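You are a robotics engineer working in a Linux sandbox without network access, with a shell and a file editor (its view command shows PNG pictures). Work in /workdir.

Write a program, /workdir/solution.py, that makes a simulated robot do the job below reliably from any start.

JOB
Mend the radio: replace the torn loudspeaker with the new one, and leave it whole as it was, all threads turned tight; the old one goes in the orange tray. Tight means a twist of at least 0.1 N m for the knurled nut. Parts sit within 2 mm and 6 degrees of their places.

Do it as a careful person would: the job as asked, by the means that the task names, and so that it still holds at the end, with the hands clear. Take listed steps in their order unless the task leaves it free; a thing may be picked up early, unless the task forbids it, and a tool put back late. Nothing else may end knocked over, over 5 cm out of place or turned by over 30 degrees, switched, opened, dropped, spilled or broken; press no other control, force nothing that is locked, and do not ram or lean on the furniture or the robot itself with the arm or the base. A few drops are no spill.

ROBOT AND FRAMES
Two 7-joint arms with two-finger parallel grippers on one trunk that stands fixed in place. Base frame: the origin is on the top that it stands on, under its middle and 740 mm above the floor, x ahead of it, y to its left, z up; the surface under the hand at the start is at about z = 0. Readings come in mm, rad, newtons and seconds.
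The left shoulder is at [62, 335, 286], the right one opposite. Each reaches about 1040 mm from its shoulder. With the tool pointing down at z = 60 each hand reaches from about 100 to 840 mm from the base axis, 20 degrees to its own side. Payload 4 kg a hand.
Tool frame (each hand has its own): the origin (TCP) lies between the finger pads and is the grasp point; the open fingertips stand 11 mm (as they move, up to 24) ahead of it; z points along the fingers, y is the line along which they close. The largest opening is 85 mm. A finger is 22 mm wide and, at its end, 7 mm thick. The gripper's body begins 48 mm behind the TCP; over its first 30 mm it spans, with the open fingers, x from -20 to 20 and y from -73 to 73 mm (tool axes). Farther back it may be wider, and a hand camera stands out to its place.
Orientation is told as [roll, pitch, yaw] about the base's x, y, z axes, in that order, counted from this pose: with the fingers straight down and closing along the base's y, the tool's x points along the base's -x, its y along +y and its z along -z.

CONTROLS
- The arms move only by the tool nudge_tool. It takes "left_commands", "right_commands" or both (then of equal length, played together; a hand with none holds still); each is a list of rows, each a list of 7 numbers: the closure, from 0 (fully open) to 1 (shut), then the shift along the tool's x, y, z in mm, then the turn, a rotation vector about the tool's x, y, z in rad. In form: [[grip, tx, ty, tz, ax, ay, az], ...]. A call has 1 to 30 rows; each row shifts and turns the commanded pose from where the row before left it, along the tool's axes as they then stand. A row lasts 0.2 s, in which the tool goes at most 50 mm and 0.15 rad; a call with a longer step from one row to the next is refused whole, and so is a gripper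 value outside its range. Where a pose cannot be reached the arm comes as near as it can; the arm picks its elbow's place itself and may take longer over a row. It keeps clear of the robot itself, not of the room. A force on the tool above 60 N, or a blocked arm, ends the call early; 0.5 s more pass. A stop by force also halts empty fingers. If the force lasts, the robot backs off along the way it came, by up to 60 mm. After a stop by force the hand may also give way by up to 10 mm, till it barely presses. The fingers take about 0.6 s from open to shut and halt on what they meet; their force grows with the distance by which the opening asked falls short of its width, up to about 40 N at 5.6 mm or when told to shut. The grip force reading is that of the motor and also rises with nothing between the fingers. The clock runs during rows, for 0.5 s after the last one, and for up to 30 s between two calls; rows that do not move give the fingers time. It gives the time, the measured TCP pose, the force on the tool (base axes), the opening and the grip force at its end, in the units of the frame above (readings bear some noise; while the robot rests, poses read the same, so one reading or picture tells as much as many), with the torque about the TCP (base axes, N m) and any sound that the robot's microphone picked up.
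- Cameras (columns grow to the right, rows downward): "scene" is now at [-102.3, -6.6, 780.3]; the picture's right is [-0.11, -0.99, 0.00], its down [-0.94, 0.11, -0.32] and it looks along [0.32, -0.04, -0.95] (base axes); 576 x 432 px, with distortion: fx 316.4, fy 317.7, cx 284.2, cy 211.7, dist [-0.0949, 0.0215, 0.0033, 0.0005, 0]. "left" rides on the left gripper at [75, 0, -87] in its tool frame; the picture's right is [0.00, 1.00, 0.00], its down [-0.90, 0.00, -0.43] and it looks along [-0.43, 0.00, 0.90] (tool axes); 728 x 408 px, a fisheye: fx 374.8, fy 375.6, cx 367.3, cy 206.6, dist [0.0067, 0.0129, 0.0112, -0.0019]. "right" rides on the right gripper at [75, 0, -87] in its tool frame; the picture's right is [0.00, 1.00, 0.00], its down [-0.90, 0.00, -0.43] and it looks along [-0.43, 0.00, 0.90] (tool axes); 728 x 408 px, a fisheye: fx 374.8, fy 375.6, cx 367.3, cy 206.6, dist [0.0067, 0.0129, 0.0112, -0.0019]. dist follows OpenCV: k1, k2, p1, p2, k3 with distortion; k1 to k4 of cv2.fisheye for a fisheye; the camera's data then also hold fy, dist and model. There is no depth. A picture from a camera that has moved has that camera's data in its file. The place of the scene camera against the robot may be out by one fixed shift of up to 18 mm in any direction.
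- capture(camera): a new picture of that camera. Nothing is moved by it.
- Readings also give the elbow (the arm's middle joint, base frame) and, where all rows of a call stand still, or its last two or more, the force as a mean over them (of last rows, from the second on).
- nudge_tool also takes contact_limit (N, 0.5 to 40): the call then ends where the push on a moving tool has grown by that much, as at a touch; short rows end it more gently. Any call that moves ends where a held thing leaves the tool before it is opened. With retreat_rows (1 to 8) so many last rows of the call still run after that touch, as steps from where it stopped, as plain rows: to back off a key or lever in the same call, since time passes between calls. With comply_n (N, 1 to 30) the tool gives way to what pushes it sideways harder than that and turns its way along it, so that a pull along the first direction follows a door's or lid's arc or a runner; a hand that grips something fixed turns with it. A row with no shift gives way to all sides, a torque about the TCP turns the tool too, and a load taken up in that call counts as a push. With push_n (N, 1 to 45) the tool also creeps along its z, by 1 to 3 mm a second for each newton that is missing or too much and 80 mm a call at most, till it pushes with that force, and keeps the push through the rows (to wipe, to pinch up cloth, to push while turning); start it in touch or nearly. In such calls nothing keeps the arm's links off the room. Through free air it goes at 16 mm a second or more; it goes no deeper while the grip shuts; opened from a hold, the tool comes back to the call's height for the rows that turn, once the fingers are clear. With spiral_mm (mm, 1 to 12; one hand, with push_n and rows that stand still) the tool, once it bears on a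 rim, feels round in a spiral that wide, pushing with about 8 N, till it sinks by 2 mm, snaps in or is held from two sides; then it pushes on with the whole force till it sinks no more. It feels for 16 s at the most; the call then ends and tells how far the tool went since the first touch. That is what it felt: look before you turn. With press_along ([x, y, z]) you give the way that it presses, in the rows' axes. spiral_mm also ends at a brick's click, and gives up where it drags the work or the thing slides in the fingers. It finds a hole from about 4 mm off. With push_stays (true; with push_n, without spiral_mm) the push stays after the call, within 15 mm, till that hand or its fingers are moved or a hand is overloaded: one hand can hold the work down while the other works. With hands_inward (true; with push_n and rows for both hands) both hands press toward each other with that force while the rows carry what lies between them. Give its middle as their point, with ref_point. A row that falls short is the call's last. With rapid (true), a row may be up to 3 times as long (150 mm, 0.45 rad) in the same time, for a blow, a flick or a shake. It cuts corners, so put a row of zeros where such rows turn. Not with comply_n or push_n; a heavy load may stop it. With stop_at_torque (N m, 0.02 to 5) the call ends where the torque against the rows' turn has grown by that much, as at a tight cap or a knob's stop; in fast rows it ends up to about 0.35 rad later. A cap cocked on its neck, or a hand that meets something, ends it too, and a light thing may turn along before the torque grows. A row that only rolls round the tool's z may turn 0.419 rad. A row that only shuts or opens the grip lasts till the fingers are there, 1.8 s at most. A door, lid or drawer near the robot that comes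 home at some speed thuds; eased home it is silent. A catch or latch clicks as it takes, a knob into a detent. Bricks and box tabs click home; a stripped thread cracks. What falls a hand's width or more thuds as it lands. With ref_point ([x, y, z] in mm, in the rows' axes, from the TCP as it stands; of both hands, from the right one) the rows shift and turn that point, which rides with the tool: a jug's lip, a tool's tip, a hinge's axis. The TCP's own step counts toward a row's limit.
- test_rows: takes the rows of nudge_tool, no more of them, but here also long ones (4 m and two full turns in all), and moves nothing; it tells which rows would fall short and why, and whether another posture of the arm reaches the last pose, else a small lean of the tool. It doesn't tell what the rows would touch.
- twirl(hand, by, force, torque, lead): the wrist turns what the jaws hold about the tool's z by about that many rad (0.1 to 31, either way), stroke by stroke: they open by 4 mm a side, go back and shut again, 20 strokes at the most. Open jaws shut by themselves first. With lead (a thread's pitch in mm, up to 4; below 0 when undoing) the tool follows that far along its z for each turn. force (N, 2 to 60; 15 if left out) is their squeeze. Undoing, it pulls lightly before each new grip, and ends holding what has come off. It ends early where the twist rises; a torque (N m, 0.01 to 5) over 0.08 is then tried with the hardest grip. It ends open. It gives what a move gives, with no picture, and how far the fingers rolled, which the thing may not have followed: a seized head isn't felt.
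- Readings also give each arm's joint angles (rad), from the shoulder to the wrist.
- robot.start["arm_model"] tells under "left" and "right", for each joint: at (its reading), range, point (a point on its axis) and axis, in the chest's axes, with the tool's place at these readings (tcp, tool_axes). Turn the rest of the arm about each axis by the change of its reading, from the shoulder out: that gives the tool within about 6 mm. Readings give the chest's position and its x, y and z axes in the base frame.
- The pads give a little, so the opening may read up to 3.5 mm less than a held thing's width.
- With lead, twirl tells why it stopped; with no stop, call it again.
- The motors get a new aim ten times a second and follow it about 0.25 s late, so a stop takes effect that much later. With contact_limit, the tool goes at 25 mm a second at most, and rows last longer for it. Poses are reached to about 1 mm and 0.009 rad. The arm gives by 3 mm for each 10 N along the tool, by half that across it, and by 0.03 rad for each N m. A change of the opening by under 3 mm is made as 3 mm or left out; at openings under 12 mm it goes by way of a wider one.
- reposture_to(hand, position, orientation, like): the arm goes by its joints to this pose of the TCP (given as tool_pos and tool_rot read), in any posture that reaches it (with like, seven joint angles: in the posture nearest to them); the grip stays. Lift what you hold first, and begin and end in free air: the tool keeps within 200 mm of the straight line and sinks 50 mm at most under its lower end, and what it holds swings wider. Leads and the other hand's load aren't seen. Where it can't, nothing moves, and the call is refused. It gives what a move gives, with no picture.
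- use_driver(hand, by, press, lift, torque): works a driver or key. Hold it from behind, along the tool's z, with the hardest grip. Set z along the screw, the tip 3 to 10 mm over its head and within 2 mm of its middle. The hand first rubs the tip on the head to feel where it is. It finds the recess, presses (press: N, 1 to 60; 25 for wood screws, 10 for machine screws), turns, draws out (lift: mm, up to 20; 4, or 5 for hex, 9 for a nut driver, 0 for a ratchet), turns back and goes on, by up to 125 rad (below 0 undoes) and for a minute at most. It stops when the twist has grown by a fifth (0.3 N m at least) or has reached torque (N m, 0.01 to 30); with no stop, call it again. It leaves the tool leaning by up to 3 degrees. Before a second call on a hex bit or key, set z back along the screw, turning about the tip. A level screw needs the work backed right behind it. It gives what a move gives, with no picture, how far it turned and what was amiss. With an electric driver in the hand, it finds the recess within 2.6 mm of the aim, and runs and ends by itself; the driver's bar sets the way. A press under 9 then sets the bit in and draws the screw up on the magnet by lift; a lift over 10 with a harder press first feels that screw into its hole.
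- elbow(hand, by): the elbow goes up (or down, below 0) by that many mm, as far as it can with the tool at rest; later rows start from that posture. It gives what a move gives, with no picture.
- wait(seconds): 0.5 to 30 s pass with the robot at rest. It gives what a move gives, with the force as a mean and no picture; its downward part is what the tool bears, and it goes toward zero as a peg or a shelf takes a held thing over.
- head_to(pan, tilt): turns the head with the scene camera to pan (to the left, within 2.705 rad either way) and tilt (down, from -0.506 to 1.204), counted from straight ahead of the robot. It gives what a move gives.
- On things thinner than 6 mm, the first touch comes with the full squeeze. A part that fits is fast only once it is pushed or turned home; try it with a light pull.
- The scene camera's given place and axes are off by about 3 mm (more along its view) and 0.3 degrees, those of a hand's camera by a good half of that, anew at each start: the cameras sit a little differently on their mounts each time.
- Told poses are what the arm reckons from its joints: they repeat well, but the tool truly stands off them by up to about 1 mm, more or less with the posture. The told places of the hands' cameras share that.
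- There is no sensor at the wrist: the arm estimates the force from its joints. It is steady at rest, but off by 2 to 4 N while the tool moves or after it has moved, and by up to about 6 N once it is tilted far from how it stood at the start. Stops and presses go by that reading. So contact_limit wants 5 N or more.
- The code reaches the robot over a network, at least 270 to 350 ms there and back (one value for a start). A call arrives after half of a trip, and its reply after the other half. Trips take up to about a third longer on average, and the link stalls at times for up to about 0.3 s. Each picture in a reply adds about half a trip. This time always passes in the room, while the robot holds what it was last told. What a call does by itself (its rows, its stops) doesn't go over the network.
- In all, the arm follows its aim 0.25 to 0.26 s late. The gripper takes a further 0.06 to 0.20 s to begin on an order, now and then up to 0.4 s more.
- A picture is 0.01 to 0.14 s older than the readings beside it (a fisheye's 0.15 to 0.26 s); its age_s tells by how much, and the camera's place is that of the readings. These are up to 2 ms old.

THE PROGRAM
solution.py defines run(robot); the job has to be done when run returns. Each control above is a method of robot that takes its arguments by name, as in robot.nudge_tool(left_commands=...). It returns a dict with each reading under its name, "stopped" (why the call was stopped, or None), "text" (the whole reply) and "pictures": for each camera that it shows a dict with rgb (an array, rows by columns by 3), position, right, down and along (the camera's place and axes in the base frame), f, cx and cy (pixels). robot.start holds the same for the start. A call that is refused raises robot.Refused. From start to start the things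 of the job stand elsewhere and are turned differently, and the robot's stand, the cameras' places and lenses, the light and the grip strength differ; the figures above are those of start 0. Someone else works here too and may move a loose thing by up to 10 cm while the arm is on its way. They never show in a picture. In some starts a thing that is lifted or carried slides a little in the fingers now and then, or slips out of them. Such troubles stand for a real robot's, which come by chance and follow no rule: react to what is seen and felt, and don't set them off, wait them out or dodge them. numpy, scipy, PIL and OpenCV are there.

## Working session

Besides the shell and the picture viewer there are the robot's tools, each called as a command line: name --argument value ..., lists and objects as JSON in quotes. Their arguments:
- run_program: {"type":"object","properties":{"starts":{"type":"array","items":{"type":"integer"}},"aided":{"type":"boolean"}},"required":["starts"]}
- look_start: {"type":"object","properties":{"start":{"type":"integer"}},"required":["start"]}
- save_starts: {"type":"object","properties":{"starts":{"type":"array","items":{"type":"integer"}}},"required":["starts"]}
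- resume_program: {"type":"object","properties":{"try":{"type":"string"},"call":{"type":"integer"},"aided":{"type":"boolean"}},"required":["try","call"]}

Start 0 reads:
time: 0.0
left_tool_pos: [374.9, 31.5, 337.2]
left_tool_rot: [0.0, 0.0, 0.0]
left_wrist_force: [0.0, 0.0, 0.0]
left_moment: [0.0, 0.0, 0.0]
left_grip_width: 85.1
left_gripper_force: 0.0
left_joint angles: [0.454, 0.328, -0.433, 1.398, 0.136, 1.445, 2.258]
left_elbow: [182.1, 276.9, 685.1]
right_tool_pos: [319.4, -199.0, 250.9]
right_tool_rot: [0.0, 0.0, 0.0]
right_wrist_force: [0.0, 0.0, 0.0]
right_moment: [0.0, 0.0, 0.0]
right_grip_width: 85.1
right_gripper_force: 0.0
right_joint angles: [0.005, 0.047, -0.475, 2.012, 0.024, 1.087, 2.649]
right_elbow: [77.0, -336.1, 706.0]
chest position: [0.1, -0.1, 285.7]
chest axes: [[1.0, 0.0, 0.0], [0.0, 1.0, 0.0], [0.0, 0.0, 1.0]]
head pan, tilt: [-0.113, 1.246]
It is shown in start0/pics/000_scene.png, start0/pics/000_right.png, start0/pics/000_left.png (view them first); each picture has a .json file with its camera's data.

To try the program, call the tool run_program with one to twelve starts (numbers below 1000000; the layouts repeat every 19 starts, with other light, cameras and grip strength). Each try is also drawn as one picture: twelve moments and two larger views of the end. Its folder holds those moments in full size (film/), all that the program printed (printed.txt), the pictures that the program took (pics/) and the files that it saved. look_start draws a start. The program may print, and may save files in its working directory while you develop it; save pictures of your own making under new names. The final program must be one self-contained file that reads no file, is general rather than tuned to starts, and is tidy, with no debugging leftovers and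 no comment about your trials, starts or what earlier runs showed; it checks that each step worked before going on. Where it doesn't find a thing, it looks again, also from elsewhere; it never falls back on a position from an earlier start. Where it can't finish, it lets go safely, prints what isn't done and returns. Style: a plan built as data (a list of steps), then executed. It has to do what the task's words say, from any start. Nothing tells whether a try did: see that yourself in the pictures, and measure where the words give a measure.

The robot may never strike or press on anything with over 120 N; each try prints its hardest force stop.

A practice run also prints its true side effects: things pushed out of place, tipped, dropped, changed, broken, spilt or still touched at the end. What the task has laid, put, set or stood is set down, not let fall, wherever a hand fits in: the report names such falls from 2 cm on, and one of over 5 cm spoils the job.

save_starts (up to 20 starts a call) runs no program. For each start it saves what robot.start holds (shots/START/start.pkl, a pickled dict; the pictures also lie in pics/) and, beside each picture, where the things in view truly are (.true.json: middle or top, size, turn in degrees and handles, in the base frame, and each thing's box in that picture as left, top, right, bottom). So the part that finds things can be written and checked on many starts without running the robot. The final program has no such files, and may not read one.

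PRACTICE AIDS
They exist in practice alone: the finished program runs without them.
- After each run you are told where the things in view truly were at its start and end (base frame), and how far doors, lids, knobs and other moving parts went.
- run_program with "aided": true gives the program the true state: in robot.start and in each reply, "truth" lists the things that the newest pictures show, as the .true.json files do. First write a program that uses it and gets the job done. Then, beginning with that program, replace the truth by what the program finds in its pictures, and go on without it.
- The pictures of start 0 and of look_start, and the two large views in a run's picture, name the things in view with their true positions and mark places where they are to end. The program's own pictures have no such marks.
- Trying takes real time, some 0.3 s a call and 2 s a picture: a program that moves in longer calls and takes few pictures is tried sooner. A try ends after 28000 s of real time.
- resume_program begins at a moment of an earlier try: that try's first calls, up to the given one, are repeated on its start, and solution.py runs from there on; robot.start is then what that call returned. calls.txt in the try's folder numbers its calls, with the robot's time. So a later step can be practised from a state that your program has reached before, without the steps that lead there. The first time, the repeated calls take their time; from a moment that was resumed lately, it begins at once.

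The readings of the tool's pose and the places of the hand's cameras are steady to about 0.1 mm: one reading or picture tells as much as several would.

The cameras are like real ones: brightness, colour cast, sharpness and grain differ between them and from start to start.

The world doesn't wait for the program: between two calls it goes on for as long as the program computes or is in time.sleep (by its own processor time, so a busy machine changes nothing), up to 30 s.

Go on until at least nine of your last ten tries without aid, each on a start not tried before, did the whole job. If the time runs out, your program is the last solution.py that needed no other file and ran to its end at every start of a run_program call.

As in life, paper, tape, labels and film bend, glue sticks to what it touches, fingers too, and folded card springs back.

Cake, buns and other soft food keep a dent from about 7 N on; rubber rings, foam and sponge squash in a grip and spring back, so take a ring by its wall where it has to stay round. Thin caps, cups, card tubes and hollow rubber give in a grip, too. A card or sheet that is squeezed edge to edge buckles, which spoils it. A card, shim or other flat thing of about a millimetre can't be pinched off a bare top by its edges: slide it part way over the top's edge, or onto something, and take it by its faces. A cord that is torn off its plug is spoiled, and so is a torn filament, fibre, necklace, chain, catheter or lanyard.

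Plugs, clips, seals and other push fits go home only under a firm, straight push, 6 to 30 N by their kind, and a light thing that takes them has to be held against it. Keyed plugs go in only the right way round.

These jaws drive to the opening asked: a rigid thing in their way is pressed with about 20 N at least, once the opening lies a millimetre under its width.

```bash
cd /workdir; ls -laR . | head -50; cat start0/pics/*.json; nproc; free -g; python3 -c "import cv2, scipy, numpy; print(cv2.__version__, scipy.__version__, numpy.__version__)"; pip list 2>/dev/null
```

```text
.:
total 16
drwxr-xr-x  4 agent agent 4096 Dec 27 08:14 .
drwxr-xr-x 22 root  root  4096 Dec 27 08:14 ..
drwxr-xr-x  2 agent agent 4096 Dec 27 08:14 pics
drwxr-xr-x  3 agent agent 4096 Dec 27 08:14 start0

./pics:
total 8
drwxr-xr-x 2 agent agent 4096 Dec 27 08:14 .
drwxr-xr-x 4 agent agent 4096 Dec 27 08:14 ..

./start0:
total 12
drwxr-xr-x 3 agent agent 4096 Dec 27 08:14 .
drwxr-xr-x 4 agent agent 4096 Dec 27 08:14 ..
drwxr-xr-x 2 agent agent 4096 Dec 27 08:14 pics

./start0/pics:
total 1124
drwxr-xr-x 2 agent agent   4096 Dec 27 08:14 .
drwxr-xr-x 3 agent agent   4096 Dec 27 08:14 ..
-rw-r--r-- 1 agent agent    266 Jan  1  1970 000_left.json
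-rw-r--r-- 1 agent agent 422778 Jan  1  1970 000_left.png
-rw-r--r-- 1 agent agent    270 Jan  1  1970 000_right.json
-rw-r--r-- 1 agent agent 356726 Jan  1  1970 000_right.png
-rw-r--r-- 1 agent agent    273 Jan  1  1970 000_scene.json
-rw-r--r-- 1 agent agent 340684 Jan  1  1970 000_scene.png
{"position": [300.4, 31.6, 424.0], "right": [0.0003, 1.0, -0.0004], "down": [0.9023, -0.0, 0.4312], "along": [0.4312, -0.0006, -0.9023], "f": 374.8, "cx": 367.3, "cy": 206.6, "fy": 375.6, "dist": [0.0067, 0.0129, 0.0112, -0.0019], "model": "fisheye", "age_s": 0.199}{"position": [244.0, -200.3, 337.5], "right": [0.0009, 1.0, 0.0002], "down": [0.9023, -0.0009, 0.4312], "along": [0.4312, -0.0002, -0.9023], "f": 374.8, "cx": 367.3, "cy": 206.6, "fy": 375.6, "dist": [0.0067, 0.0129, 0.0112, -0.0019], "model": "fisheye", "age_s": 0.229}{"position": [-102.3, -6.6, 780.3], "right": [-0.1137, -0.9935, 0.0], "down": [-0.9418, 0.1077, -0.3184], "along": [0.3163, -0.0362, -0.948], "f": 316.4, "cx": 284.2, "cy": 211.7, "fy": 317.7, "dist": [-0.0949, 0.0215, 0.0033, 0.0005, 0], "model": "radial", "age_s": 0.091}2
               total        used        free      shared  buff/cache   available
Mem:               3           0           3           0           0           3
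Swap:              0           0           0
4.12.0 1.16.1 2.3.5
```

View /workdir/start0/pics/000_scene.png

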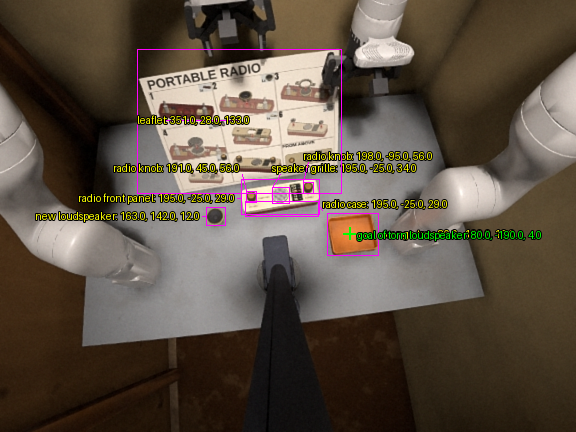

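View /workdir/start0/pics/000_right.png

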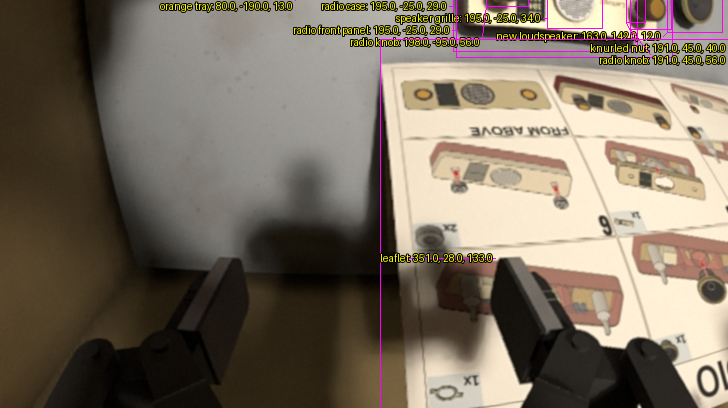

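View /workdir/start0/pics/000_left.png

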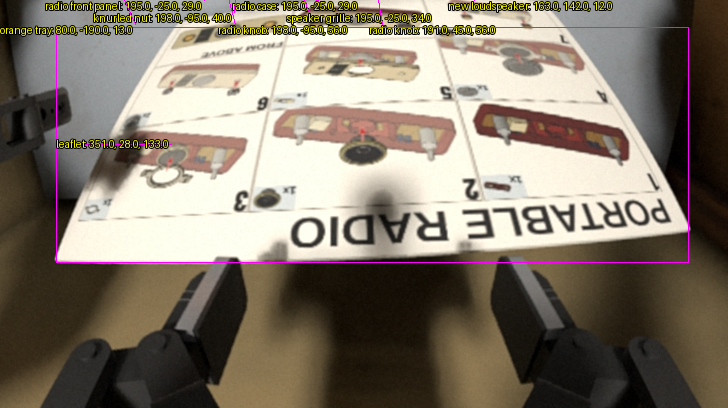

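save_starts --starts '[0,1,2,3,4,5,6,7,8,9,10,11,12,13,14,15,16,17,18]'

```text
shots/0: start.pkl, pics/000_scene.true.json, pics/000_right.true.json, pics/000_left.true.json
shots/1: start.pkl, pics/000_scene.true.json, pics/000_right.true.json, pics/000_left.true.json
shots/2: start.pkl, pics/000_scene.true.json, pics/000_right.true.json, pics/000_left.true.json
shots/3: start.pkl, pics/000_scene.true.json, pics/000_right.true.json, pics/000_left.true.json
shots/4: start.pkl, pics/000_scene.true.json, pics/000_right.true.json, pics/000_left.true.json
shots/5: start.pkl, pics/000_scene.true.json, pics/000_right.true.json, pics/000_left.true.json
shots/6: start.pkl, pics/000_scene.true.json, pics/000_right.true.json, pics/000_left.true.json
shots/7: start.pkl, pics/000_scene.true.json, pics/000_right.true.json, pics/000_left.true.json
shots/8: start.pkl, pics/000_scene.true.json, pics/000_right.true.json, pics/000_left.true.json
shots/9: start.pkl, pics/000_scene.true.json, pics/000_right.true.json, pics/000_left.true.json
shots/10: start.pkl, pics/000_scene.true.json, pics/000_right.true.json, pics/000_left.true.json
shots/11: start.pkl, pics/000_scene.true.json, pics/000_right.true.json, pics/000_left.true.json
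shots/12: start.pkl, pics/000_scene.true.json, pics/000_right.true.json, pics/000_left.true.json
shots/13: start.pkl, pics/000_scene.true.json, pics/000_right.true.json, pics/000_left.true.json
shots/14: start.pkl, pics/000_scene.true.json, pics/000_right.true.json, pics/000_left.true.json
shots/15: start.pkl, pics/000_scene.true.json, pics/000_right.true.json, pics/000_left.true.json
shots/16: start.pkl, pics/000_scene.true.json, pics/000_right.true.json, pics/000_left.true.json
shots/17: start.pkl, pics/000_scene.true.json, pics/000_right.true.json, pics/000_left.true.json
shots/18: start.pkl, pics/000_scene.true.json, pics/000_right.true.json, pics/000_left.true.json
```

look_start --start 1

```text
time: 0.0
left_tool_pos: [429.9, 162.0, 327.0]
left_tool_rot: [0.0, 0.0, -0.002]
left_wrist_force: [0.0, 0.0, 0.0]
left_moment: [0.0, 0.0, 0.0]
left_grip_width: 85.0
left_gripper_force: 0.0
left_joint angles: [0.056, 0.271, -0.489, 1.511, 0.129, 1.391, 2.59]
left_elbow: [170.0, 330.0, 691.9]
right_tool_pos: [491.3, -233.6, 261.8]
right_tool_rot: [0.0, -0.002, -0.002]
right_wrist_force: [0.0, 0.0, 0.0]
right_moment: [0.0, 0.0, 0.0]
right_grip_width: 85.0
right_gripper_force: 0.0
right_joint angles: [-0.456, 0.592, -1.115, 1.543, 0.541, 1.346, 2.426]
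right_elbow: [263.0, -439.0, 637.8]
chest position: [0.1, 0.2, 285.9]
chest axes: [[1.0, 0.0, 0.0], [0.0, 1.0, 0.0], [0.0, 0.0, 1.0]]
head pan, tilt: [0.169, 1.201]
pictures: runs/002_start1/pics/000_scene.png, runs/002_start1/pics/000_right.png, runs/002_start1/pics/000_left.png
```

```bash
cd /workdir; cat shots/0/pics/000_scene.true.json; echo; cat shots/0/pics/000_left.true.json; echo; ls shots/0/pics; python3 -c "
import pickle
d=pickle.load(open('shots/0/start.pkl','rb'))
for k,v in d.items():
    if k=='pictures':
        for c,p in v.items(): print(c,{a:(b if a!='rgb' else b.shape) for a,b in p.items()})
    else: print(k,':',v)
"
```

```text
{"time_s": 0.0, "things": [{"name": "radio case", "centre": [195.0, -25.0, 29.0], "size": [190.0, 58.0, 58.0], "yaw": -87.0, "tilt": 0, "foot_top_z": [0.0, 58.0], "box": [245, 201, 318, 216]}, {"name": "new loudspeaker", "centre": [163.0, 142.0, 12.0], "size": [46.0, 46.0, 23.0], "yaw": -171.0, "tilt": 0, "foot_top_z": [0.0, 23.0], "box": [206, 207, 225, 225]}, {"name": "speaker grille", "centre": [195.0, -25.0, 34.0], "size": [49.0, 49.0, 11.0], "yaw": -87.0, "tilt": 0, "foot_top_z": [28.0, 39.0], "box": [272, 187, 289, 203]}, {"name": "radio front panel", "centre": [195.0, -25.0, 29.0], "size": [190.0, 58.0, 14.0], "yaw": -87.0, "tilt": 0, "foot_top_z": [22.0, 36.0], "box": [241, 179, 319, 214]}, {"name": "knurled nut", "centre": [191.0, 45.0, 40.0], "size": [19.0, 19.0, 8.0], "yaw": -87.0, "tilt": 0, "foot_top_z": [36.0, 44.0]}, {"name": "radio knob", "centre": [191.0, 45.0, 56.0], "size": [24.0, 24.0, 16.0], "yaw": -87.0, "tilt": 0, "foot_top_z": [48.0, 64.0], "box": [246, 191, 256, 202]}, {"name": "knurled nut", "centre": [198.0, -95.0, 40.0], "size": [19.0, 19.0, 8.0], "yaw": -87.0, "tilt": 0, "foot_top_z": [36.0, 44.0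]}, {"name": "radio knob", "centre": [198.0, -95.0, 56.0], "size": [24.0, 24.0, 16.0], "yaw": -87.0, "tilt": 0, "foot_top_z": [48.0, 64.0], "box": [303, 182, 313, 193]}, {"name": "orange tray", "top": [80.0, -190.0, 4.0], "size": [100.0, 80.0], "yaw": -90.0}, {"name": "leaflet", "centre": [351.0, 28.0, 133.0], "size": [420.0, 193.0, 265.0], "yaw": -87.0, "tilt": 0, "foot_top_z": [0.0, 265.0], "box": [137, 49, 341, 193]}, {"name": "orange tray", "centre": [80.0, -190.0, 13.0], "size": [110.0, 90.0, 26.0], "yaw": -90.0, "tilt": 0, "foot_top_z": [0.0, 26.0], "box": [327, 213, 378, 255]}]}
{"time_s": 0.0, "things": [{"name": "radio case", "centre": [195.0, -25.0, 29.0], "size": [190.0, 58.0, 58.0], "yaw": -87.0, "tilt": 0, "foot_top_z": [0.0, 58.0], "box": [232, -38, 404, -17]}, {"name": "new loudspeaker", "centre": [163.0, 142.0, 12.0], "size": [46.0, 46.0, 23.0], "yaw": -171.0, "tilt": 0, "foot_top_z": [0.0, 23.0], "box": [448, -104, 500, -56]}, {"name": "speaker grille", "centre": [195.0, -25.0, 34.0], "size": [49.0, 49.0, 11.0], "yaw": -87.0, "tilt": 0, "foot_top_z": [28.0, 39.0], "box": [287, -82, 332, -40]}, {"name": "radio front panel", "centre": [195.0, -25.0, 29.0], "size": [190.0, 58.0, 14.0], "yaw": -87.0, "tilt": 0, "foot_top_z": [22.0, 36.0], "box": [208, -93, 408, -17]}, {"name": "knurled nut", "centre": [191.0, 45.0, 40.0], "size": [19.0, 19.0, 8.0], "yaw": -87.0, "tilt": 0, "foot_top_z": [36.0, 44.0]}, {"name": "radio knob", "centre": [191.0, 45.0, 56.0], "size": [24.0, 24.0, 16.0], "yaw": -87.0, "tilt": 0, "foot_top_z": [48.0, 64.0], "box": [369, -86, 395, -57]}, {"name": "knurled nut", "centre": [198.0, -95.0, 40.0], "size": [19.0, 19.0, 8.0], "yaw": -87.0, "tilt": 0, "foot_top_z": [36.0, 44.0], "box": [238, -59, 252, -42]}, {"name": "radio knob", "centre":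 [198.0, -95.0, 56.0], "size": [24.0, 24.0, 16.0], "yaw": -87.0, "tilt": 0, "foot_top_z": [48.0, 64.0], "box": [218, -71, 252, -40]}, {"name": "orange tray", "top": [80.0, -190.0, 4.0], "size": [100.0, 80.0], "yaw": -90.0}, {"name": "leaflet", "centre": [351.0, 28.0, 133.0], "size": [420.0, 193.0, 265.0], "yaw": -87.0, "tilt": 0, "foot_top_z": [0.0, 265.0], "box": [56, 27, 688, 262]}, {"name": "orange tray", "centre": [80.0, -190.0, 13.0], "size": [110.0, 90.0, 26.0], "yaw": -90.0, "tilt": 0, "foot_top_z": [0.0, 26.0], "box": [93, -183, 239, -69]}]}
000_left.json
000_left.png
000_left.true.json
000_right.json
000_right.png
000_right.true.json
000_scene.json
000_scene.png
000_scene.true.json
stopped : None
text : time: 0.0
left_tool_pos: [374.9, 31.5, 337.2]
left_tool_rot: [0.0, 0.0, 0.0]
left_wrist_force: [0.0, 0.0, 0.0]
left_moment: [0.0, 0.0, 0.0]
left_grip_width: 85.1
left_gripper_force: 0.0
left_joint angles: [0.454, 0.328, -0.433, 1.398, 0.136, 1.445, 2.258]
left_elbow: [182.1, 276.9, 685.1]
right_tool_pos: [319.4, -199.0, 250.9]
right_tool_rot: [0.0, 0.0, 0.0]
right_wrist_force: [0.0, 0.0, 0.0]
right_moment: [0.0, 0.0, 0.0]
right_grip_width: 85.1
right_gripper_force: 0.0
right_joint angles: [0.005, 0.047, -0.475, 2.012, 0.024, 1.087, 2.649]
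right_elbow: [77.0, -336.1, 706.0]
chest position: [0.1, -0.1, 285.7]
chest axes: [[1.0, 0.0, 0.0], [0.0, 1.0, 0.0], [0.0, 0.0, 1.0]]
head pan, tilt: [-0.113, 1.246]
time : 0.0
left_tool_pos : [374.9, 31.5, 337.2]
left_tool_rot : [0.0, 0.0, 0.0]
left_wrist_force : [0.0, 0.0, 0.0]
left_moment : [0.0, 0.0, 0.0]
left_grip_width : 85.1
left_gripper_force : 0.0
left_joint angles : [0.454, 0.328, -0.433, 1.398, 0.136, 1.445, 2.258]
left_elbow : [182.1, 276.9, 685.1]
right_tool_pos : [319.4, -199.0, 250.9]
right_tool_rot : [0.0, 0.0, 0.0]
right_wrist_force : [0.0, 0.0, 0.0]
right_moment : [0.0, 0.0, 0.0]
right_grip_width : 85.1
right_gripper_force : 0.0
right_joint angles : [0.005, 0.047, -0.475, 2.012, 0.024, 1.087, 2.649]
right_elbow : [77.0, -336.1, 706.0]
chest position : [0.1, -0.1, 285.7]
chest axes : [[1.0, 0.0, 0.0], [0.0, 1.0, 0.0], [0.0, 0.0, 1.0]]
head pan, tilt : [-0.113, 1.246]
scene {'position': array([-102.3,   -6.6,  780.3]), 'right': array([-0.1137, -0.9935,  0.    ]), 'down': array([-0.9418,  0.1077, -0.3184]), 'along': array([ 0.3163, -0.0362, -0.948 ]), 'f': 316.4, 'cx': 284.2, 'cy': 211.7, 'fy': 317.7, 'dist': array([-0.0949,  0.0215,  0.0033,  0.0005,  0.    ]), 'model': 'radial', 'age_s': 0.091, 'rgb': (432, 576, 3)}
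right {'position': array([ 244. , -200.3,  337.5]), 'right': array([9.e-04, 1.e+00, 2.e-04]), 'down': array([ 9.023e-01, -9.000e-04,  4.312e-01]), 'along': array([ 4.312e-01, -2.000e-04, -9.023e-01]), 'f': 374.8, 'cx': 367.3, 'cy': 206.6, 'fy': 375.6, 'dist': array([ 0.0067,  0.0129,  0.0112, -0.0019]), 'model': 'fisheye', 'age_s': 0.229, 'rgb': (408, 728, 3)}
left {'position': array([300.4,  31.6, 424. ]), 'right': array([ 3.e-04,  1.e+00, -4.e-04]), 'down': array([ 0.9023, -0.    ,  0.4312]), 'along': array([ 4.312e-01, -6.000e-04, -9.023e-01]), 'f': 374.8, 'cx': 367.3, 'cy': 206.6, 'fy': 375.6, 'dist': array([ 0.0067,  0.0129,  0.0112, -0.0019]), 'model': 'fisheye', 'age_s': 0.199, 'rgb': (408, 728, 3)}
arm_model : {'left': {'at': [0.45396, 0.32777, -0.43337, 1.39818, 0.13648, 1.44461, 2.25793], 'range': [[-3.05433, 3.05433], [-2.19911, 2.19911], [-3.05433, 3.05433], [0.03491, 2.53073], [-3.05433, 3.05433], [-2.04204, 2.04204], [-3.05433, 3.05433]], 'point': [[60.0, 330.0, -128.3], [62.4, 334.8, 0.0], [126.0, 310.9, 199.2], [182.1, 277.1, 399.3], [308.4, 113.1, 374.0], [374.9, 31.7, 360.8], [374.8, 31.5, 193.3]], 'axis': [[0.0, 0.0, -1.0], [0.4385, 0.8987, 0.0], [0.2894, -0.1412, 0.9468], [0.7553, 0.6413, -0.1352], [0.629, -0.7672, -0.1252], [0.7733, 0.6341, -0.0002], [0.0002, -0.0006, -1.0]], 'slides': [False, False, False, False, False, False, False], 'tcp': [374.8, 31.4, 51.3], 'tool_axes': [[-1.0, 0.0003, -0.0002], [0.0003, 1.0, -0.0006], [0.0002, -0.0006, -1.0]]}, 'right': {'at': [0.00436, 0.04695, -0.4756, 2.01219, 0.02426, 1.08786, 2.65011], 'range': [[-3.05433, 3.05433], [-2.19911, 2.19911], [-3.05433, 3.05433], [0.03491, 2.53073], [-3.05433, 3.05433], [-2.04204, 2.04204], [-3.05433, 3.05433]], 'point': [[60.0, -330.0, -128.3], [60.0, -335.4, 0.0], [69.9, -341.7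, 210.2], [76.9, -336.0, 420.5], [236.7, -243.4, 323.8], [319.4, -199.0, 274.6], [319.3, -198.8, 107.2]], 'axis': [[0.0, 0.0, 1.0], [-0.0044, 1.0, 0.0], [-0.0469, -0.0002, -0.9989], [-0.4612, 0.887, 0.0215], [-0.7811, -0.4174, 0.4644], [-0.4714, 0.8819, -0.0001], [0.0, 0.0001, 1.0]], 'slides': [False, False, False, False, False, False, False], 'tcp': [319.3, -198.9, -34.9], 'tool_axes': [[-1.0, 0.0007, 0.0], [0.0007, 1.0, -0.0001], [0.0, -0.0001, -1.0]]}}
```

View /workdir/runs/002_start1/pics/000_scene.png

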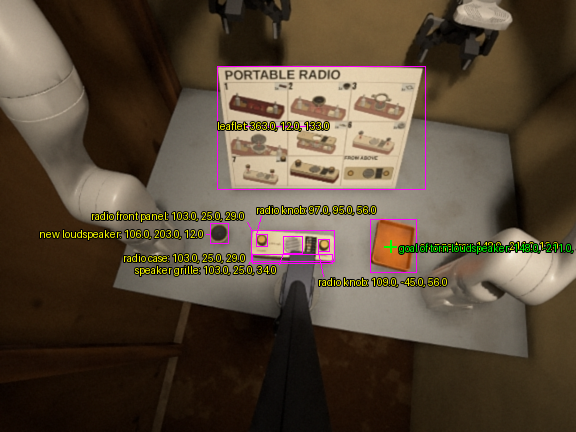

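```bash
cd /workdir; python3 -c "
import json,pickle
for s in range(19):
    t=json.load(open(f'shots/{s}/pics/000_scene.true.json'))['things']
    d=pickle.load(open(f'shots/{s}/start.pkl','rb'))
    print('---',s,d['left_tool_pos'],d['right_tool_pos'],d['head pan, tilt'],d['chest position'])
    for x in t:
        if 'centre' in x and x['name'] not in('radio front panel',): print('   ',x['name'],x['centre'],x['size'],x['yaw'],x['tilt'],x['foot_top_z'])
"
python3 -c "
import cv2,numpy as np
ims=[cv2.imread(f'/workdir/shots/{s}/pics/000_scene.png') for s in range(19)]
ims.append(ims[0]*0)
for k in range(0,20,10):
  pass
rows=[np.hstack([i[20:330,60:520] for i in ims[r*4:r*4+4]]) for r in range(5)]
cv2.imwrite('/workdir/pics/all.png',np.vstack(rows))
"
```

```text
--- 0 [374.9, 31.5, 337.2] [319.4, -199.0, 250.9] [-0.113, 1.246] [0.1, -0.1, 285.7]
    radio case [195.0, -25.0, 29.0] [190.0, 58.0, 58.0] -87.0 0 [0.0, 58.0]
    new loudspeaker [163.0, 142.0, 12.0] [46.0, 46.0, 23.0] -171.0 0 [0.0, 23.0]
    speaker grille [195.0, -25.0, 34.0] [49.0, 49.0, 11.0] -87.0 0 [28.0, 39.0]
    knurled nut [191.0, 45.0, 40.0] [19.0, 19.0, 8.0] -87.0 0 [36.0, 44.0]
    radio knob [191.0, 45.0, 56.0] [24.0, 24.0, 16.0] -87.0 0 [48.0, 64.0]
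    knurled nut [198.0, -95.0, 40.0] [19.0, 19.0, 8.0] -87.0 0 [36.0, 44.0]
    radio knob [198.0, -95.0, 56.0] [24.0, 24.0, 16.0] -87.0 0 [48.0, 64.0]
    leaflet [351.0, 28.0, 133.0] [420.0, 193.0, 265.0] -87.0 0 [0.0, 265.0]
    orange tray [80.0, -190.0, 13.0] [110.0, 90.0, 26.0] -90.0 0 [0.0, 26.0]
--- 1 [429.9, 162.0, 327.0] [491.3, -233.6, 261.8] [0.169, 1.201] [0.1, 0.2, 285.9]
    radio case [103.0, 25.0, 29.0] [190.0, 58.0, 58.0] -85.0 0 [0.0, 58.0]
    new loudspeaker [106.0, 203.0, 12.0] [46.0, 46.0, 23.0] -56.0 0 [0.0, 23.0]
    speaker grille [103.0, 25.0, 34.0] [49.0, 49.0, 11.0] -85.0 0 [28.0, 39.0]
    knurled nut [97.0, 95.0, 40.0] [19.0, 19.0, 8.0] -85.0 0 [36.0, 44.0]
    radio knob [97.0, 95.0, 56.0] [24.0, 24.0, 16.0] -85.0 0 [48.0, 64.0]
    knurled nut [109.0, -45.0, 40.0] [19.0, 19.0, 8.0] -85.0 0 [36.0, 44.0]
    radio knob [109.0, -45.0, 56.0] [24.0, 24.0, 16.0] -85.0 0 [48.0, 64.0]
    leaflet [363.0, 12.0, 133.0] [420.0, 193.0, 265.0] -80.0 0 [0.0, 265.0]
    orange tray [148.0, -211.0, 13.0] [110.0, 90.0, 26.0] 174.0 0 [0.0, 26.0]
--- 2 [397.0, 232.2, 349.2] [442.2, -124.7, 284.6] [-0.346, 1.201] [0.0, 0.1, 285.9]
    radio case [140.0, 35.0, 29.0] [190.0, 58.0, 58.0] -118.0 0 [0.0, 58.0]
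    new loudspeaker [6.0, 217.0, 12.0] [46.0, 46.0, 23.0] 106.0 0 [0.0, 23.0]
    speaker grille [140.0, 35.0, 34.0] [49.0, 49.0, 11.0] -118.0 0 [28.0, 39.0]
    knurled nut [172.0, 97.0, 40.0] [19.0, 19.0, 8.0] -118.0 0 [36.0, 44.0]
    radio knob [172.0, 97.0, 56.0] [24.0, 24.0, 16.0] -118.0 0 [48.0, 64.0]
    knurled nut [108.0, -27.0, 40.0] [19.0, 19.0, 8.0] -118.0 0 [36.0, 44.0]
    radio knob [108.0, -27.0, 56.0] [24.0, 24.0, 16.0] -118.0 0 [48.0, 64.0]
    leaflet [350.0, 33.0, 133.0] [420.0, 193.0, 265.0] -94.0 0 [0.0, 265.0]
--- 3 [476.6, 407.4, 304.1] [374.7, -36.0, 295.1] [0.086, 1.044] [0.0, 0.0, 285.7]
    radio case [157.0, 90.0, 29.0] [190.0, 58.0, 58.0] -75.0 0 [0.0, 58.0]
    new loudspeaker [218.0, 275.0, 12.0] [46.0, 46.0, 23.0] -76.0 0 [0.0, 23.0]
    speaker grille [157.0, 90.0, 34.0] [49.0, 49.0, 11.0] -75.0 0 [28.0, 39.0]
    knurled nut [139.0, 158.0, 40.0] [19.0, 19.0, 8.0] -75.0 0 [36.0, 44.0]
    radio knob [139.0, 158.0, 56.0] [24.0, 24.0, 16.0] -75.0 0 [48.0, 64.0]
    knurled nut [175.0, 23.0, 40.0] [19.0, 19.0, 8.0] -75.0 0 [36.0, 44.0]
    radio knob [175.0, 23.0, 56.0] [24.0, 24.0, 16.0] -75.0 0 [48.0, 64.0]
    leaflet [371.0, 50.0, 133.0] [420.0, 193.0, 265.0] -89.0 0 [0.0, 265.0]
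    orange tray [157.0, -94.0, 13.0] [110.0, 90.0, 26.0] -85.0 0 [0.0, 26.0]
--- 4 [470.9, 271.7, 293.2] [441.2, -130.8, 306.6] [0.187, 1.201] [0.1, 0.0, 285.8]
    radio case [160.0, 61.0, 29.0] [190.0, 58.0, 58.0] -130.0 0 [0.0, 58.0]
    new loudspeaker [152.0, 230.0, 12.0] [46.0, 46.0, 23.0] 125.0 0 [0.0, 23.0]
    speaker grille [160.0, 61.0, 34.0] [49.0, 49.0, 11.0] -130.0 0 [28.0, 39.0]
    knurled nut [204.0, 115.0, 40.0] [19.0, 19.0, 8.0] -130.0 0 [36.0, 44.0]
    radio knob [204.0, 115.0, 56.0] [24.0, 24.0, 16.0] -130.0 0 [48.0, 64.0]
    knurled nut [115.0, 7.0, 40.0] [19.0, 19.0, 8.0] -130.0 0 [36.0, 44.0]
    radio knob [115.0, 7.0, 56.0] [24.0, 24.0, 16.0] -130.0 0 [48.0, 64.0]
    leaflet [393.0, -94.0, 133.0] [420.0, 193.0, 265.0] -88.0 0 [0.0, 265.0]
    orange tray [130.0, -190.0, 13.0] [110.0, 90.0, 26.0] -90.0 0 [0.0, 26.0]
--- 5 [390.3, 242.6, 301.4] [374.0, -44.5, 310.5] [-0.147, 1.134] [-0.0, -0.0, 285.9]
    radio case [193.0, 72.0, 29.0] [190.0, 58.0, 58.0] -88.0 0 [0.0, 58.0]
    new loudspeaker [45.0, 96.0, 12.0] [46.0, 46.0, 23.0] 38.0 0 [0.0, 23.0]
    speaker grille [193.0, 72.0, 34.0] [49.0, 49.0, 11.0] -88.0 0 [28.0, 39.0]
    knurled nut [190.0, 142.0, 40.0] [19.0, 19.0, 8.0] -88.0 0 [36.0, 44.0]
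    radio knob [190.0, 142.0, 56.0] [24.0, 24.0, 16.0] -88.0 0 [48.0, 64.0]
    knurled nut [195.0, 2.0, 40.0] [19.0, 19.0, 8.0] -88.0 0 [36.0, 44.0]
    radio knob [195.0, 2.0, 56.0] [24.0, 24.0, 16.0] -88.0 0 [48.0, 64.0]
    leaflet [374.0, -44.0, 133.0] [420.0, 193.0, 265.0] -86.0 0 [0.0, 265.0]
    orange tray [181.0, -195.0, 13.0] [110.0, 90.0, 26.0] 73.0 0 [0.0, 26.0]
--- 6 [434.6, 466.4, 302.1] [374.1, 41.1, 257.4] [0.201, 1.25] [0.1, 0.1, 285.7]
    radio case [162.0, 120.0, 29.0] [190.0, 58.0, 58.0] -93.0 0 [0.0, 58.0]
    new loudspeaker [64.0, 100.0, 12.0] [46.0, 46.0, 23.0] 42.0 0 [0.0, 23.0]
    speaker grille [162.0, 120.0, 34.0] [49.0, 49.0, 11.0] -93.0 0 [28.0, 39.0]
    knurled nut [166.0, 190.0, 40.0] [19.0, 19.0, 8.0] -93.0 0 [36.0, 44.0]
    radio knob [166.0, 190.0, 56.0] [24.0, 24.0, 16.0] -93.0 0 [48.0, 64.0]
    knurled nut [159.0, 50.0, 40.0] [19.0, 19.0, 8.0] -93.0 0 [36.0, 44.0]
    radio knob [159.0, 50.0, 56.0] [24.0, 24.0, 16.0] -93.0 0 [48.0, 64.0]
    leaflet [362.0, -12.0, 133.0] [420.0, 193.0, 265.0] -92.0 0 [0.0, 265.0]
    orange tray [130.0, -140.0, 13.0] [110.0, 90.0, 26.0] -90.0 0 [0.0, 26.0]
--- 7 [481.0, 253.6, 304.9] [429.3, -165.1, 319.6] [-0.368, 1.201] [-0.1, -0.0, 285.7]
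    radio case [107.0, -19.0, 29.0] [190.0, 58.0, 58.0] 81.0 0 [0.0, 58.0]
    new loudspeaker [-2.0, -156.0, 12.0] [46.0, 46.0, 23.0] 120.0 0 [0.0, 23.0]
    speaker grille [107.0, -19.0, 34.0] [49.0, 49.0, 11.0] 81.0 0 [28.0, 39.0]
    knurled nut [96.0, -88.0, 40.0] [19.0, 19.0, 8.0] 81.0 0 [36.0, 44.0]
    radio knob [96.0, -88.0, 56.0] [24.0, 24.0, 16.0] 81.0 0 [48.0, 64.0]
    knurled nut [119.0, 50.0, 40.0] [19.0, 19.0, 8.0] 81.0 0 [36.0, 44.0]
    radio knob [119.0, 50.0, 56.0] [24.0, 24.0, 16.0] 81.0 0 [48.0, 64.0]
--- 8 [373.3, 43.9, 326.2] [415.2, -350.4, 272.8] [0.129, 1.222] [0.1, 0.1, 285.8]
    radio case [180.0, -14.0, 29.0] [190.0, 58.0, 58.0] -75.0 0 [0.0, 58.0]
    new loudspeaker [135.0, 177.0, 12.0] [46.0, 46.0, 23.0] 63.0 0 [0.0, 23.0]
    speaker grille [180.0, -14.0, 34.0] [49.0, 49.0, 11.0] -75.0 0 [28.0, 39.0]
    knurled nut [162.0, 53.0, 40.0] [19.0, 19.0, 8.0] -75.0 0 [36.0, 44.0]
    radio knob [162.0, 53.0, 56.0] [24.0, 24.0, 16.0] -75.0 0 [48.0, 64.0]
    knurled nut [198.0, -82.0, 40.0] [19.0, 19.0, 8.0] -75.0 0 [36.0, 44.0]
    radio knob [198.0, -82.0, 56.0] [24.0, 24.0, 16.0] -75.0 0 [48.0, 64.0]
    leaflet [364.0, -37.0, 133.0] [420.0, 193.0, 265.0] -90.0 0 [0.0, 265.0]
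    orange tray [130.0, -190.0, 13.0] [110.0, 90.0, 26.0] -90.0 0 [0.0, 26.0]
--- 9 [430.4, 399.9, 339.9] [374.3, 36.0, 340.3] [0.175, 1.227] [0.1, -0.0, 285.8]
    radio case [233.0, 89.0, 29.0] [190.0, 58.0, 58.0] 96.0 0 [0.0, 58.0]
    new loudspeaker [-1.0, 126.0, 12.0] [46.0, 46.0, 23.0] 167.0 0 [0.0, 23.0]
    speaker grille [233.0, 89.0, 34.0] [49.0, 49.0, 11.0] 96.0 0 [28.0, 39.0]
    knurled nut [240.0, 19.0, 40.0] [19.0, 19.0, 8.0] 96.0 0 [36.0, 44.0]
    radio knob [240.0, 19.0, 56.0] [24.0, 24.0, 16.0] 96.0 0 [48.0, 64.0]
    knurled nut [226.0, 158.0, 40.0] [19.0, 19.0, 8.0] 96.0 0 [36.0, 44.0]
    radio knob [226.0, 158.0, 56.0] [24.0, 24.0, 16.0] 96.0 0 [48.0, 64.0]
    orange tray [120.0, 190.0, 13.0] [110.0, 90.0, 26.0] 90.0 0 [0.0, 26.0]
--- 10 [477.1, 406.7, 338.5] [376.3, -5.8, 239.6] [0.278, 1.201] [-0.1, -0.2, 285.8]
    radio case [140.0, 70.0, 29.0] [190.0, 58.0, 58.0] -111.0 0 [0.0, 58.0]
    new loudspeaker [145.0, 265.0, 12.0] [46.0, 46.0, 23.0] 3.0 0 [0.0, 23.0]
    speaker grille [140.0, 70.0, 34.0] [49.0, 49.0, 11.0] -111.0 0 [28.0, 39.0]
    knurled nut [164.0, 135.0, 40.0] [19.0, 19.0, 8.0] -111.0 0 [36.0, 44.0]
    radio knob [164.0, 135.0, 56.0] [24.0, 24.0, 16.0] -111.0 0 [48.0, 64.0]
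    knurled nut [115.0, 4.0, 40.0] [19.0, 19.0, 8.0] -111.0 0 [36.0, 44.0]
    radio knob [115.0, 4.0, 56.0] [24.0, 24.0, 16.0] -111.0 0 [48.0, 64.0]
    leaflet [374.0, 38.0, 133.0] [420.0, 193.0, 265.0] -99.0 0 [0.0, 265.0]
    orange tray [130.0, -140.0, 13.0] [110.0, 90.0, 26.0] -90.0 0 [0.0, 26.0]
--- 11 [436.6, 323.6, 320.1] [375.7, -20.9, 303.1] [0.031, 1.248] [-0.0, -0.1, 285.7]
    radio case [149.0, 77.0, 29.0] [190.0, 58.0, 58.0] -125.0 0 [0.0, 58.0]
    new loudspeaker [167.0, 300.0, 12.0] [46.0, 46.0, 23.0] 23.0 0 [0.0, 23.0]
    speaker grille [149.0, 77.0, 34.0] [49.0, 49.0, 11.0] -125.0 0 [28.0, 39.0]
    knurled nut [189.0, 134.0, 40.0] [19.0, 19.0, 8.0] -125.0 0 [36.0, 44.0]
    radio knob [189.0, 134.0, 56.0] [24.0, 24.0, 16.0] -125.0 0 [48.0, 64.0]
    knurled nut [109.0, 19.0, 40.0] [19.0, 19.0, 8.0] -125.0 0 [36.0, 44.0]
    radio knob [109.0, 19.0, 56.0] [24.0, 24.0, 16.0] -125.0 0 [48.0, 64.0]
    leaflet [378.0, 47.0, 133.0] [420.0, 193.0, 265.0] -85.0 0 [0.0, 265.0]
    orange tray [130.0, -140.0, 13.0] [110.0, 90.0, 26.0] -90.0 0 [0.0, 26.0]
--- 12 [304.3, 450.2, 270.9] [374.1, 39.7, 319.8] [0.222, 1.213] [0.0, 0.0, 285.9]
    radio case [189.0, 172.0, 29.0] [190.0, 58.0, 58.0] -111.0 0 [0.0, 58.0]
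    new loudspeaker [67.0, 242.0, 12.0] [46.0, 46.0, 23.0] -84.0 0 [0.0, 23.0]
    speaker grille [189.0, 172.0, 34.0] [49.0, 49.0, 11.0] -111.0 0 [28.0, 39.0]
    knurled nut [213.0, 237.0, 40.0] [19.0, 19.0, 8.0] -111.0 0 [36.0, 44.0]
    radio knob [213.0, 237.0, 56.0] [24.0, 24.0, 16.0] -111.0 0 [48.0, 64.0]
    knurled nut [164.0, 106.0, 40.0] [19.0, 19.0, 8.0] -111.0 0 [36.0, 44.0]
    radio knob [164.0, 106.0, 56.0] [24.0, 24.0, 16.0] -111.0 0 [48.0, 64.0]
    leaflet [396.0, -32.0, 133.0] [420.0, 193.0, 265.0] -82.0 0 [0.0, 265.0]
    orange tray [157.0, -85.0, 13.0] [110.0, 90.0, 26.0] -27.0 0 [0.0, 26.0]
--- 13 [420.9, 184.6, 332.3] [446.7, -107.5, 294.3] [0.527, 1.201] [0.2, -0.1, 285.8]
    radio case [206.0, 46.0, 29.0] [190.0, 58.0, 58.0] -97.0 0 [0.0, 58.0]
    new loudspeaker [127.0, 201.0, 12.0] [46.0, 46.0, 23.0] -62.0 0 [0.0, 23.0]
    speaker grille [206.0, 46.0, 34.0] [49.0, 49.0, 11.0] -97.0 0 [28.0, 39.0]
    knurled nut [215.0, 116.0, 40.0] [19.0, 19.0, 8.0] -97.0 0 [36.0, 44.0]
    radio knob [215.0, 116.0, 56.0] [24.0, 24.0, 16.0] -97.0 0 [48.0, 64.0]
    knurled nut [198.0, -23.0, 40.0] [19.0, 19.0, 8.0] -97.0 0 [36.0, 44.0]
    radio knob [198.0, -23.0, 56.0] [24.0, 24.0, 16.0] -97.0 0 [48.0, 64.0]
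    leaflet [393.0, -33.0, 133.0] [420.0, 193.0, 265.0] -87.0 0 [0.0, 265.0]
    orange tray [130.0, -140.0, 13.0] [110.0, 90.0, 26.0] -90.0 0 [0.0, 26.0]
--- 14 [419.7, 476.2, 281.3] [372.9, 50.8, 248.9] [0.419, 1.201] [-0.1, 0.1, 285.9]
    radio case [169.0, 136.0, 29.0] [190.0, 58.0, 58.0] -84.0 0 [0.0, 58.0]
    new loudspeaker [63.0, 186.0, 12.0] [46.0, 46.0, 23.0] -156.0 0 [0.0, 23.0]
    speaker grille [169.0, 136.0, 34.0] [49.0, 49.0, 11.0] -84.0 0 [28.0, 39.0]
    knurled nut [161.0, 206.0, 40.0] [19.0, 19.0, 8.0] -84.0 0 [36.0, 44.0]
    radio knob [161.0, 206.0, 56.0] [24.0, 24.0, 16.0] -84.0 0 [48.0, 64.0]
    knurled nut [176.0, 66.0, 40.0] [19.0, 19.0, 8.0] -84.0 0 [36.0, 44.0]
    radio knob [176.0, 66.0, 56.0] [24.0, 24.0, 16.0] -84.0 0 [48.0, 64.0]
    leaflet [378.0, -17.0, 133.0] [420.0, 193.0, 265.0] -97.0 0 [0.0, 265.0]
    orange tray [131.0, -97.0, 13.0] [110.0, 90.0, 26.0] -173.0 0 [0.0, 26.0]
--- 15 [254.7, 383.0, 329.4] [375.9, 16.7, 299.0] [0.398, 1.251] [-0.0, -0.1, 285.9]
    radio case [43.0, 162.0, 29.0] [190.0, 58.0, 58.0] -84.0 0 [0.0, 58.0]
    new loudspeaker [195.0, 171.0, 12.0] [46.0, 46.0, 23.0] 59.0 0 [0.0, 23.0]
    speaker grille [43.0, 162.0, 34.0] [49.0, 49.0, 11.0] -84.0 0 [28.0, 39.0]
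    knurled nut [35.0, 232.0, 40.0] [19.0, 19.0, 8.0] -84.0 0 [36.0, 44.0]
    radio knob [35.0, 232.0, 56.0] [24.0, 24.0, 16.0] -84.0 0 [48.0, 64.0]
    knurled nut [51.0, 93.0, 40.0] [19.0, 19.0, 8.0] -84.0 0 [36.0, 44.0]
    radio knob [51.0, 93.0, 56.0] [24.0, 24.0, 16.0] -84.0 0 [48.0, 64.0]
    leaflet [406.0, -8.0, 133.0] [420.0, 193.0, 265.0] -89.0 0 [0.0, 265.0]
    orange tray [183.0, 58.0, 13.0] [110.0, 90.0, 26.0] -6.0 0 [0.0, 26.0]
--- 16 [437.7, 141.7, 336.3] [447.6, -307.7, 270.9] [0.01, 1.216] [0.0, 0.2, 285.7]
    radio case [178.0, -55.0, 29.0] [190.0, 58.0, 58.0] 64.0 0 [0.0, 58.0]
    new loudspeaker [28.0, -117.0, 12.0] [46.0, 46.0, 23.0] 51.0 0 [0.0, 23.0]
    speaker grille [178.0, -55.0, 34.0] [49.0, 49.0, 11.0] 64.0 0 [28.0, 39.0]
    knurled nut [148.0, -118.0, 40.0] [19.0, 19.0, 8.0] 64.0 0 [36.0, 44.0]
    radio knob [148.0, -118.0, 56.0] [24.0, 24.0, 16.0] 64.0 0 [48.0, 64.0]
    knurled nut [209.0, 8.0, 40.0] [19.0, 19.0, 8.0] 64.0 0 [36.0, 44.0]
    radio knob [209.0, 8.0, 56.0] [24.0, 24.0, 16.0] 64.0 0 [48.0, 64.0]
--- 17 [483.3, 365.9, 282.8] [453.5, -77.1, 338.3] [0.241, 1.112] [-0.0, -0.1, 285.8]
    radio case [185.0, 80.0, 29.0] [190.0, 58.0, 58.0] -29.0 0 [0.0, 58.0]
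    new loudspeaker [109.0, 209.0, 12.0] [46.0, 46.0, 23.0] 151.0 0 [0.0, 23.0]
    speaker grille [185.0, 80.0, 34.0] [49.0, 49.0, 11.0] -29.0 0 [28.0, 39.0]
    knurled nut [124.0, 114.0, 40.0] [19.0, 19.0, 8.0] -29.0 0 [36.0, 44.0]
    radio knob [124.0, 114.0, 56.0] [24.0, 24.0, 16.0] -29.0 0 [48.0, 64.0]
    knurled nut [247.0, 46.0, 40.0] [19.0, 19.0, 8.0] -29.0 0 [36.0, 44.0]
    radio knob [247.0, 46.0, 56.0] [24.0, 24.0, 16.0] -29.0 0 [48.0, 64.0]
    leaflet [405.0, 27.0, 133.0] [420.0, 193.0, 265.0] -89.0 0 [0.0, 265.0]
--- 18 [235.3, 293.0, 284.5] [375.0, 30.9, 339.8] [0.072, 1.251] [0.1, -0.0, 285.7]
    radio case [147.0, 66.0, 29.0] [190.0, 58.0, 58.0] 68.0 0 [0.0, 58.0]
    new loudspeaker [19.0, -107.0, 12.0] [46.0, 46.0, 23.0] -81.0 0 [0.0, 23.0]
    speaker grille [147.0, 66.0, 34.0] [49.0, 49.0, 11.0] 68.0 0 [28.0, 39.0]
    knurled nut [121.0, 2.0, 40.0] [19.0, 19.0, 8.0] 68.0 0 [36.0, 44.0]
    radio knob [121.0, 2.0, 56.0] [24.0, 24.0, 16.0] 68.0 0 [48.0, 64.0]
    knurled nut [174.0, 131.0, 40.0] [19.0, 19.0, 8.0] 68.0 0 [36.0, 44.0]
    radio knob [174.0, 131.0, 56.0] [24.0, 24.0, 16.0] 68.0 0 [48.0, 64.0]
    orange tray [1.0, 148.0, 13.0] [110.0, 90.0, 26.0] 120.0 0 [0.0, 26.0]
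```

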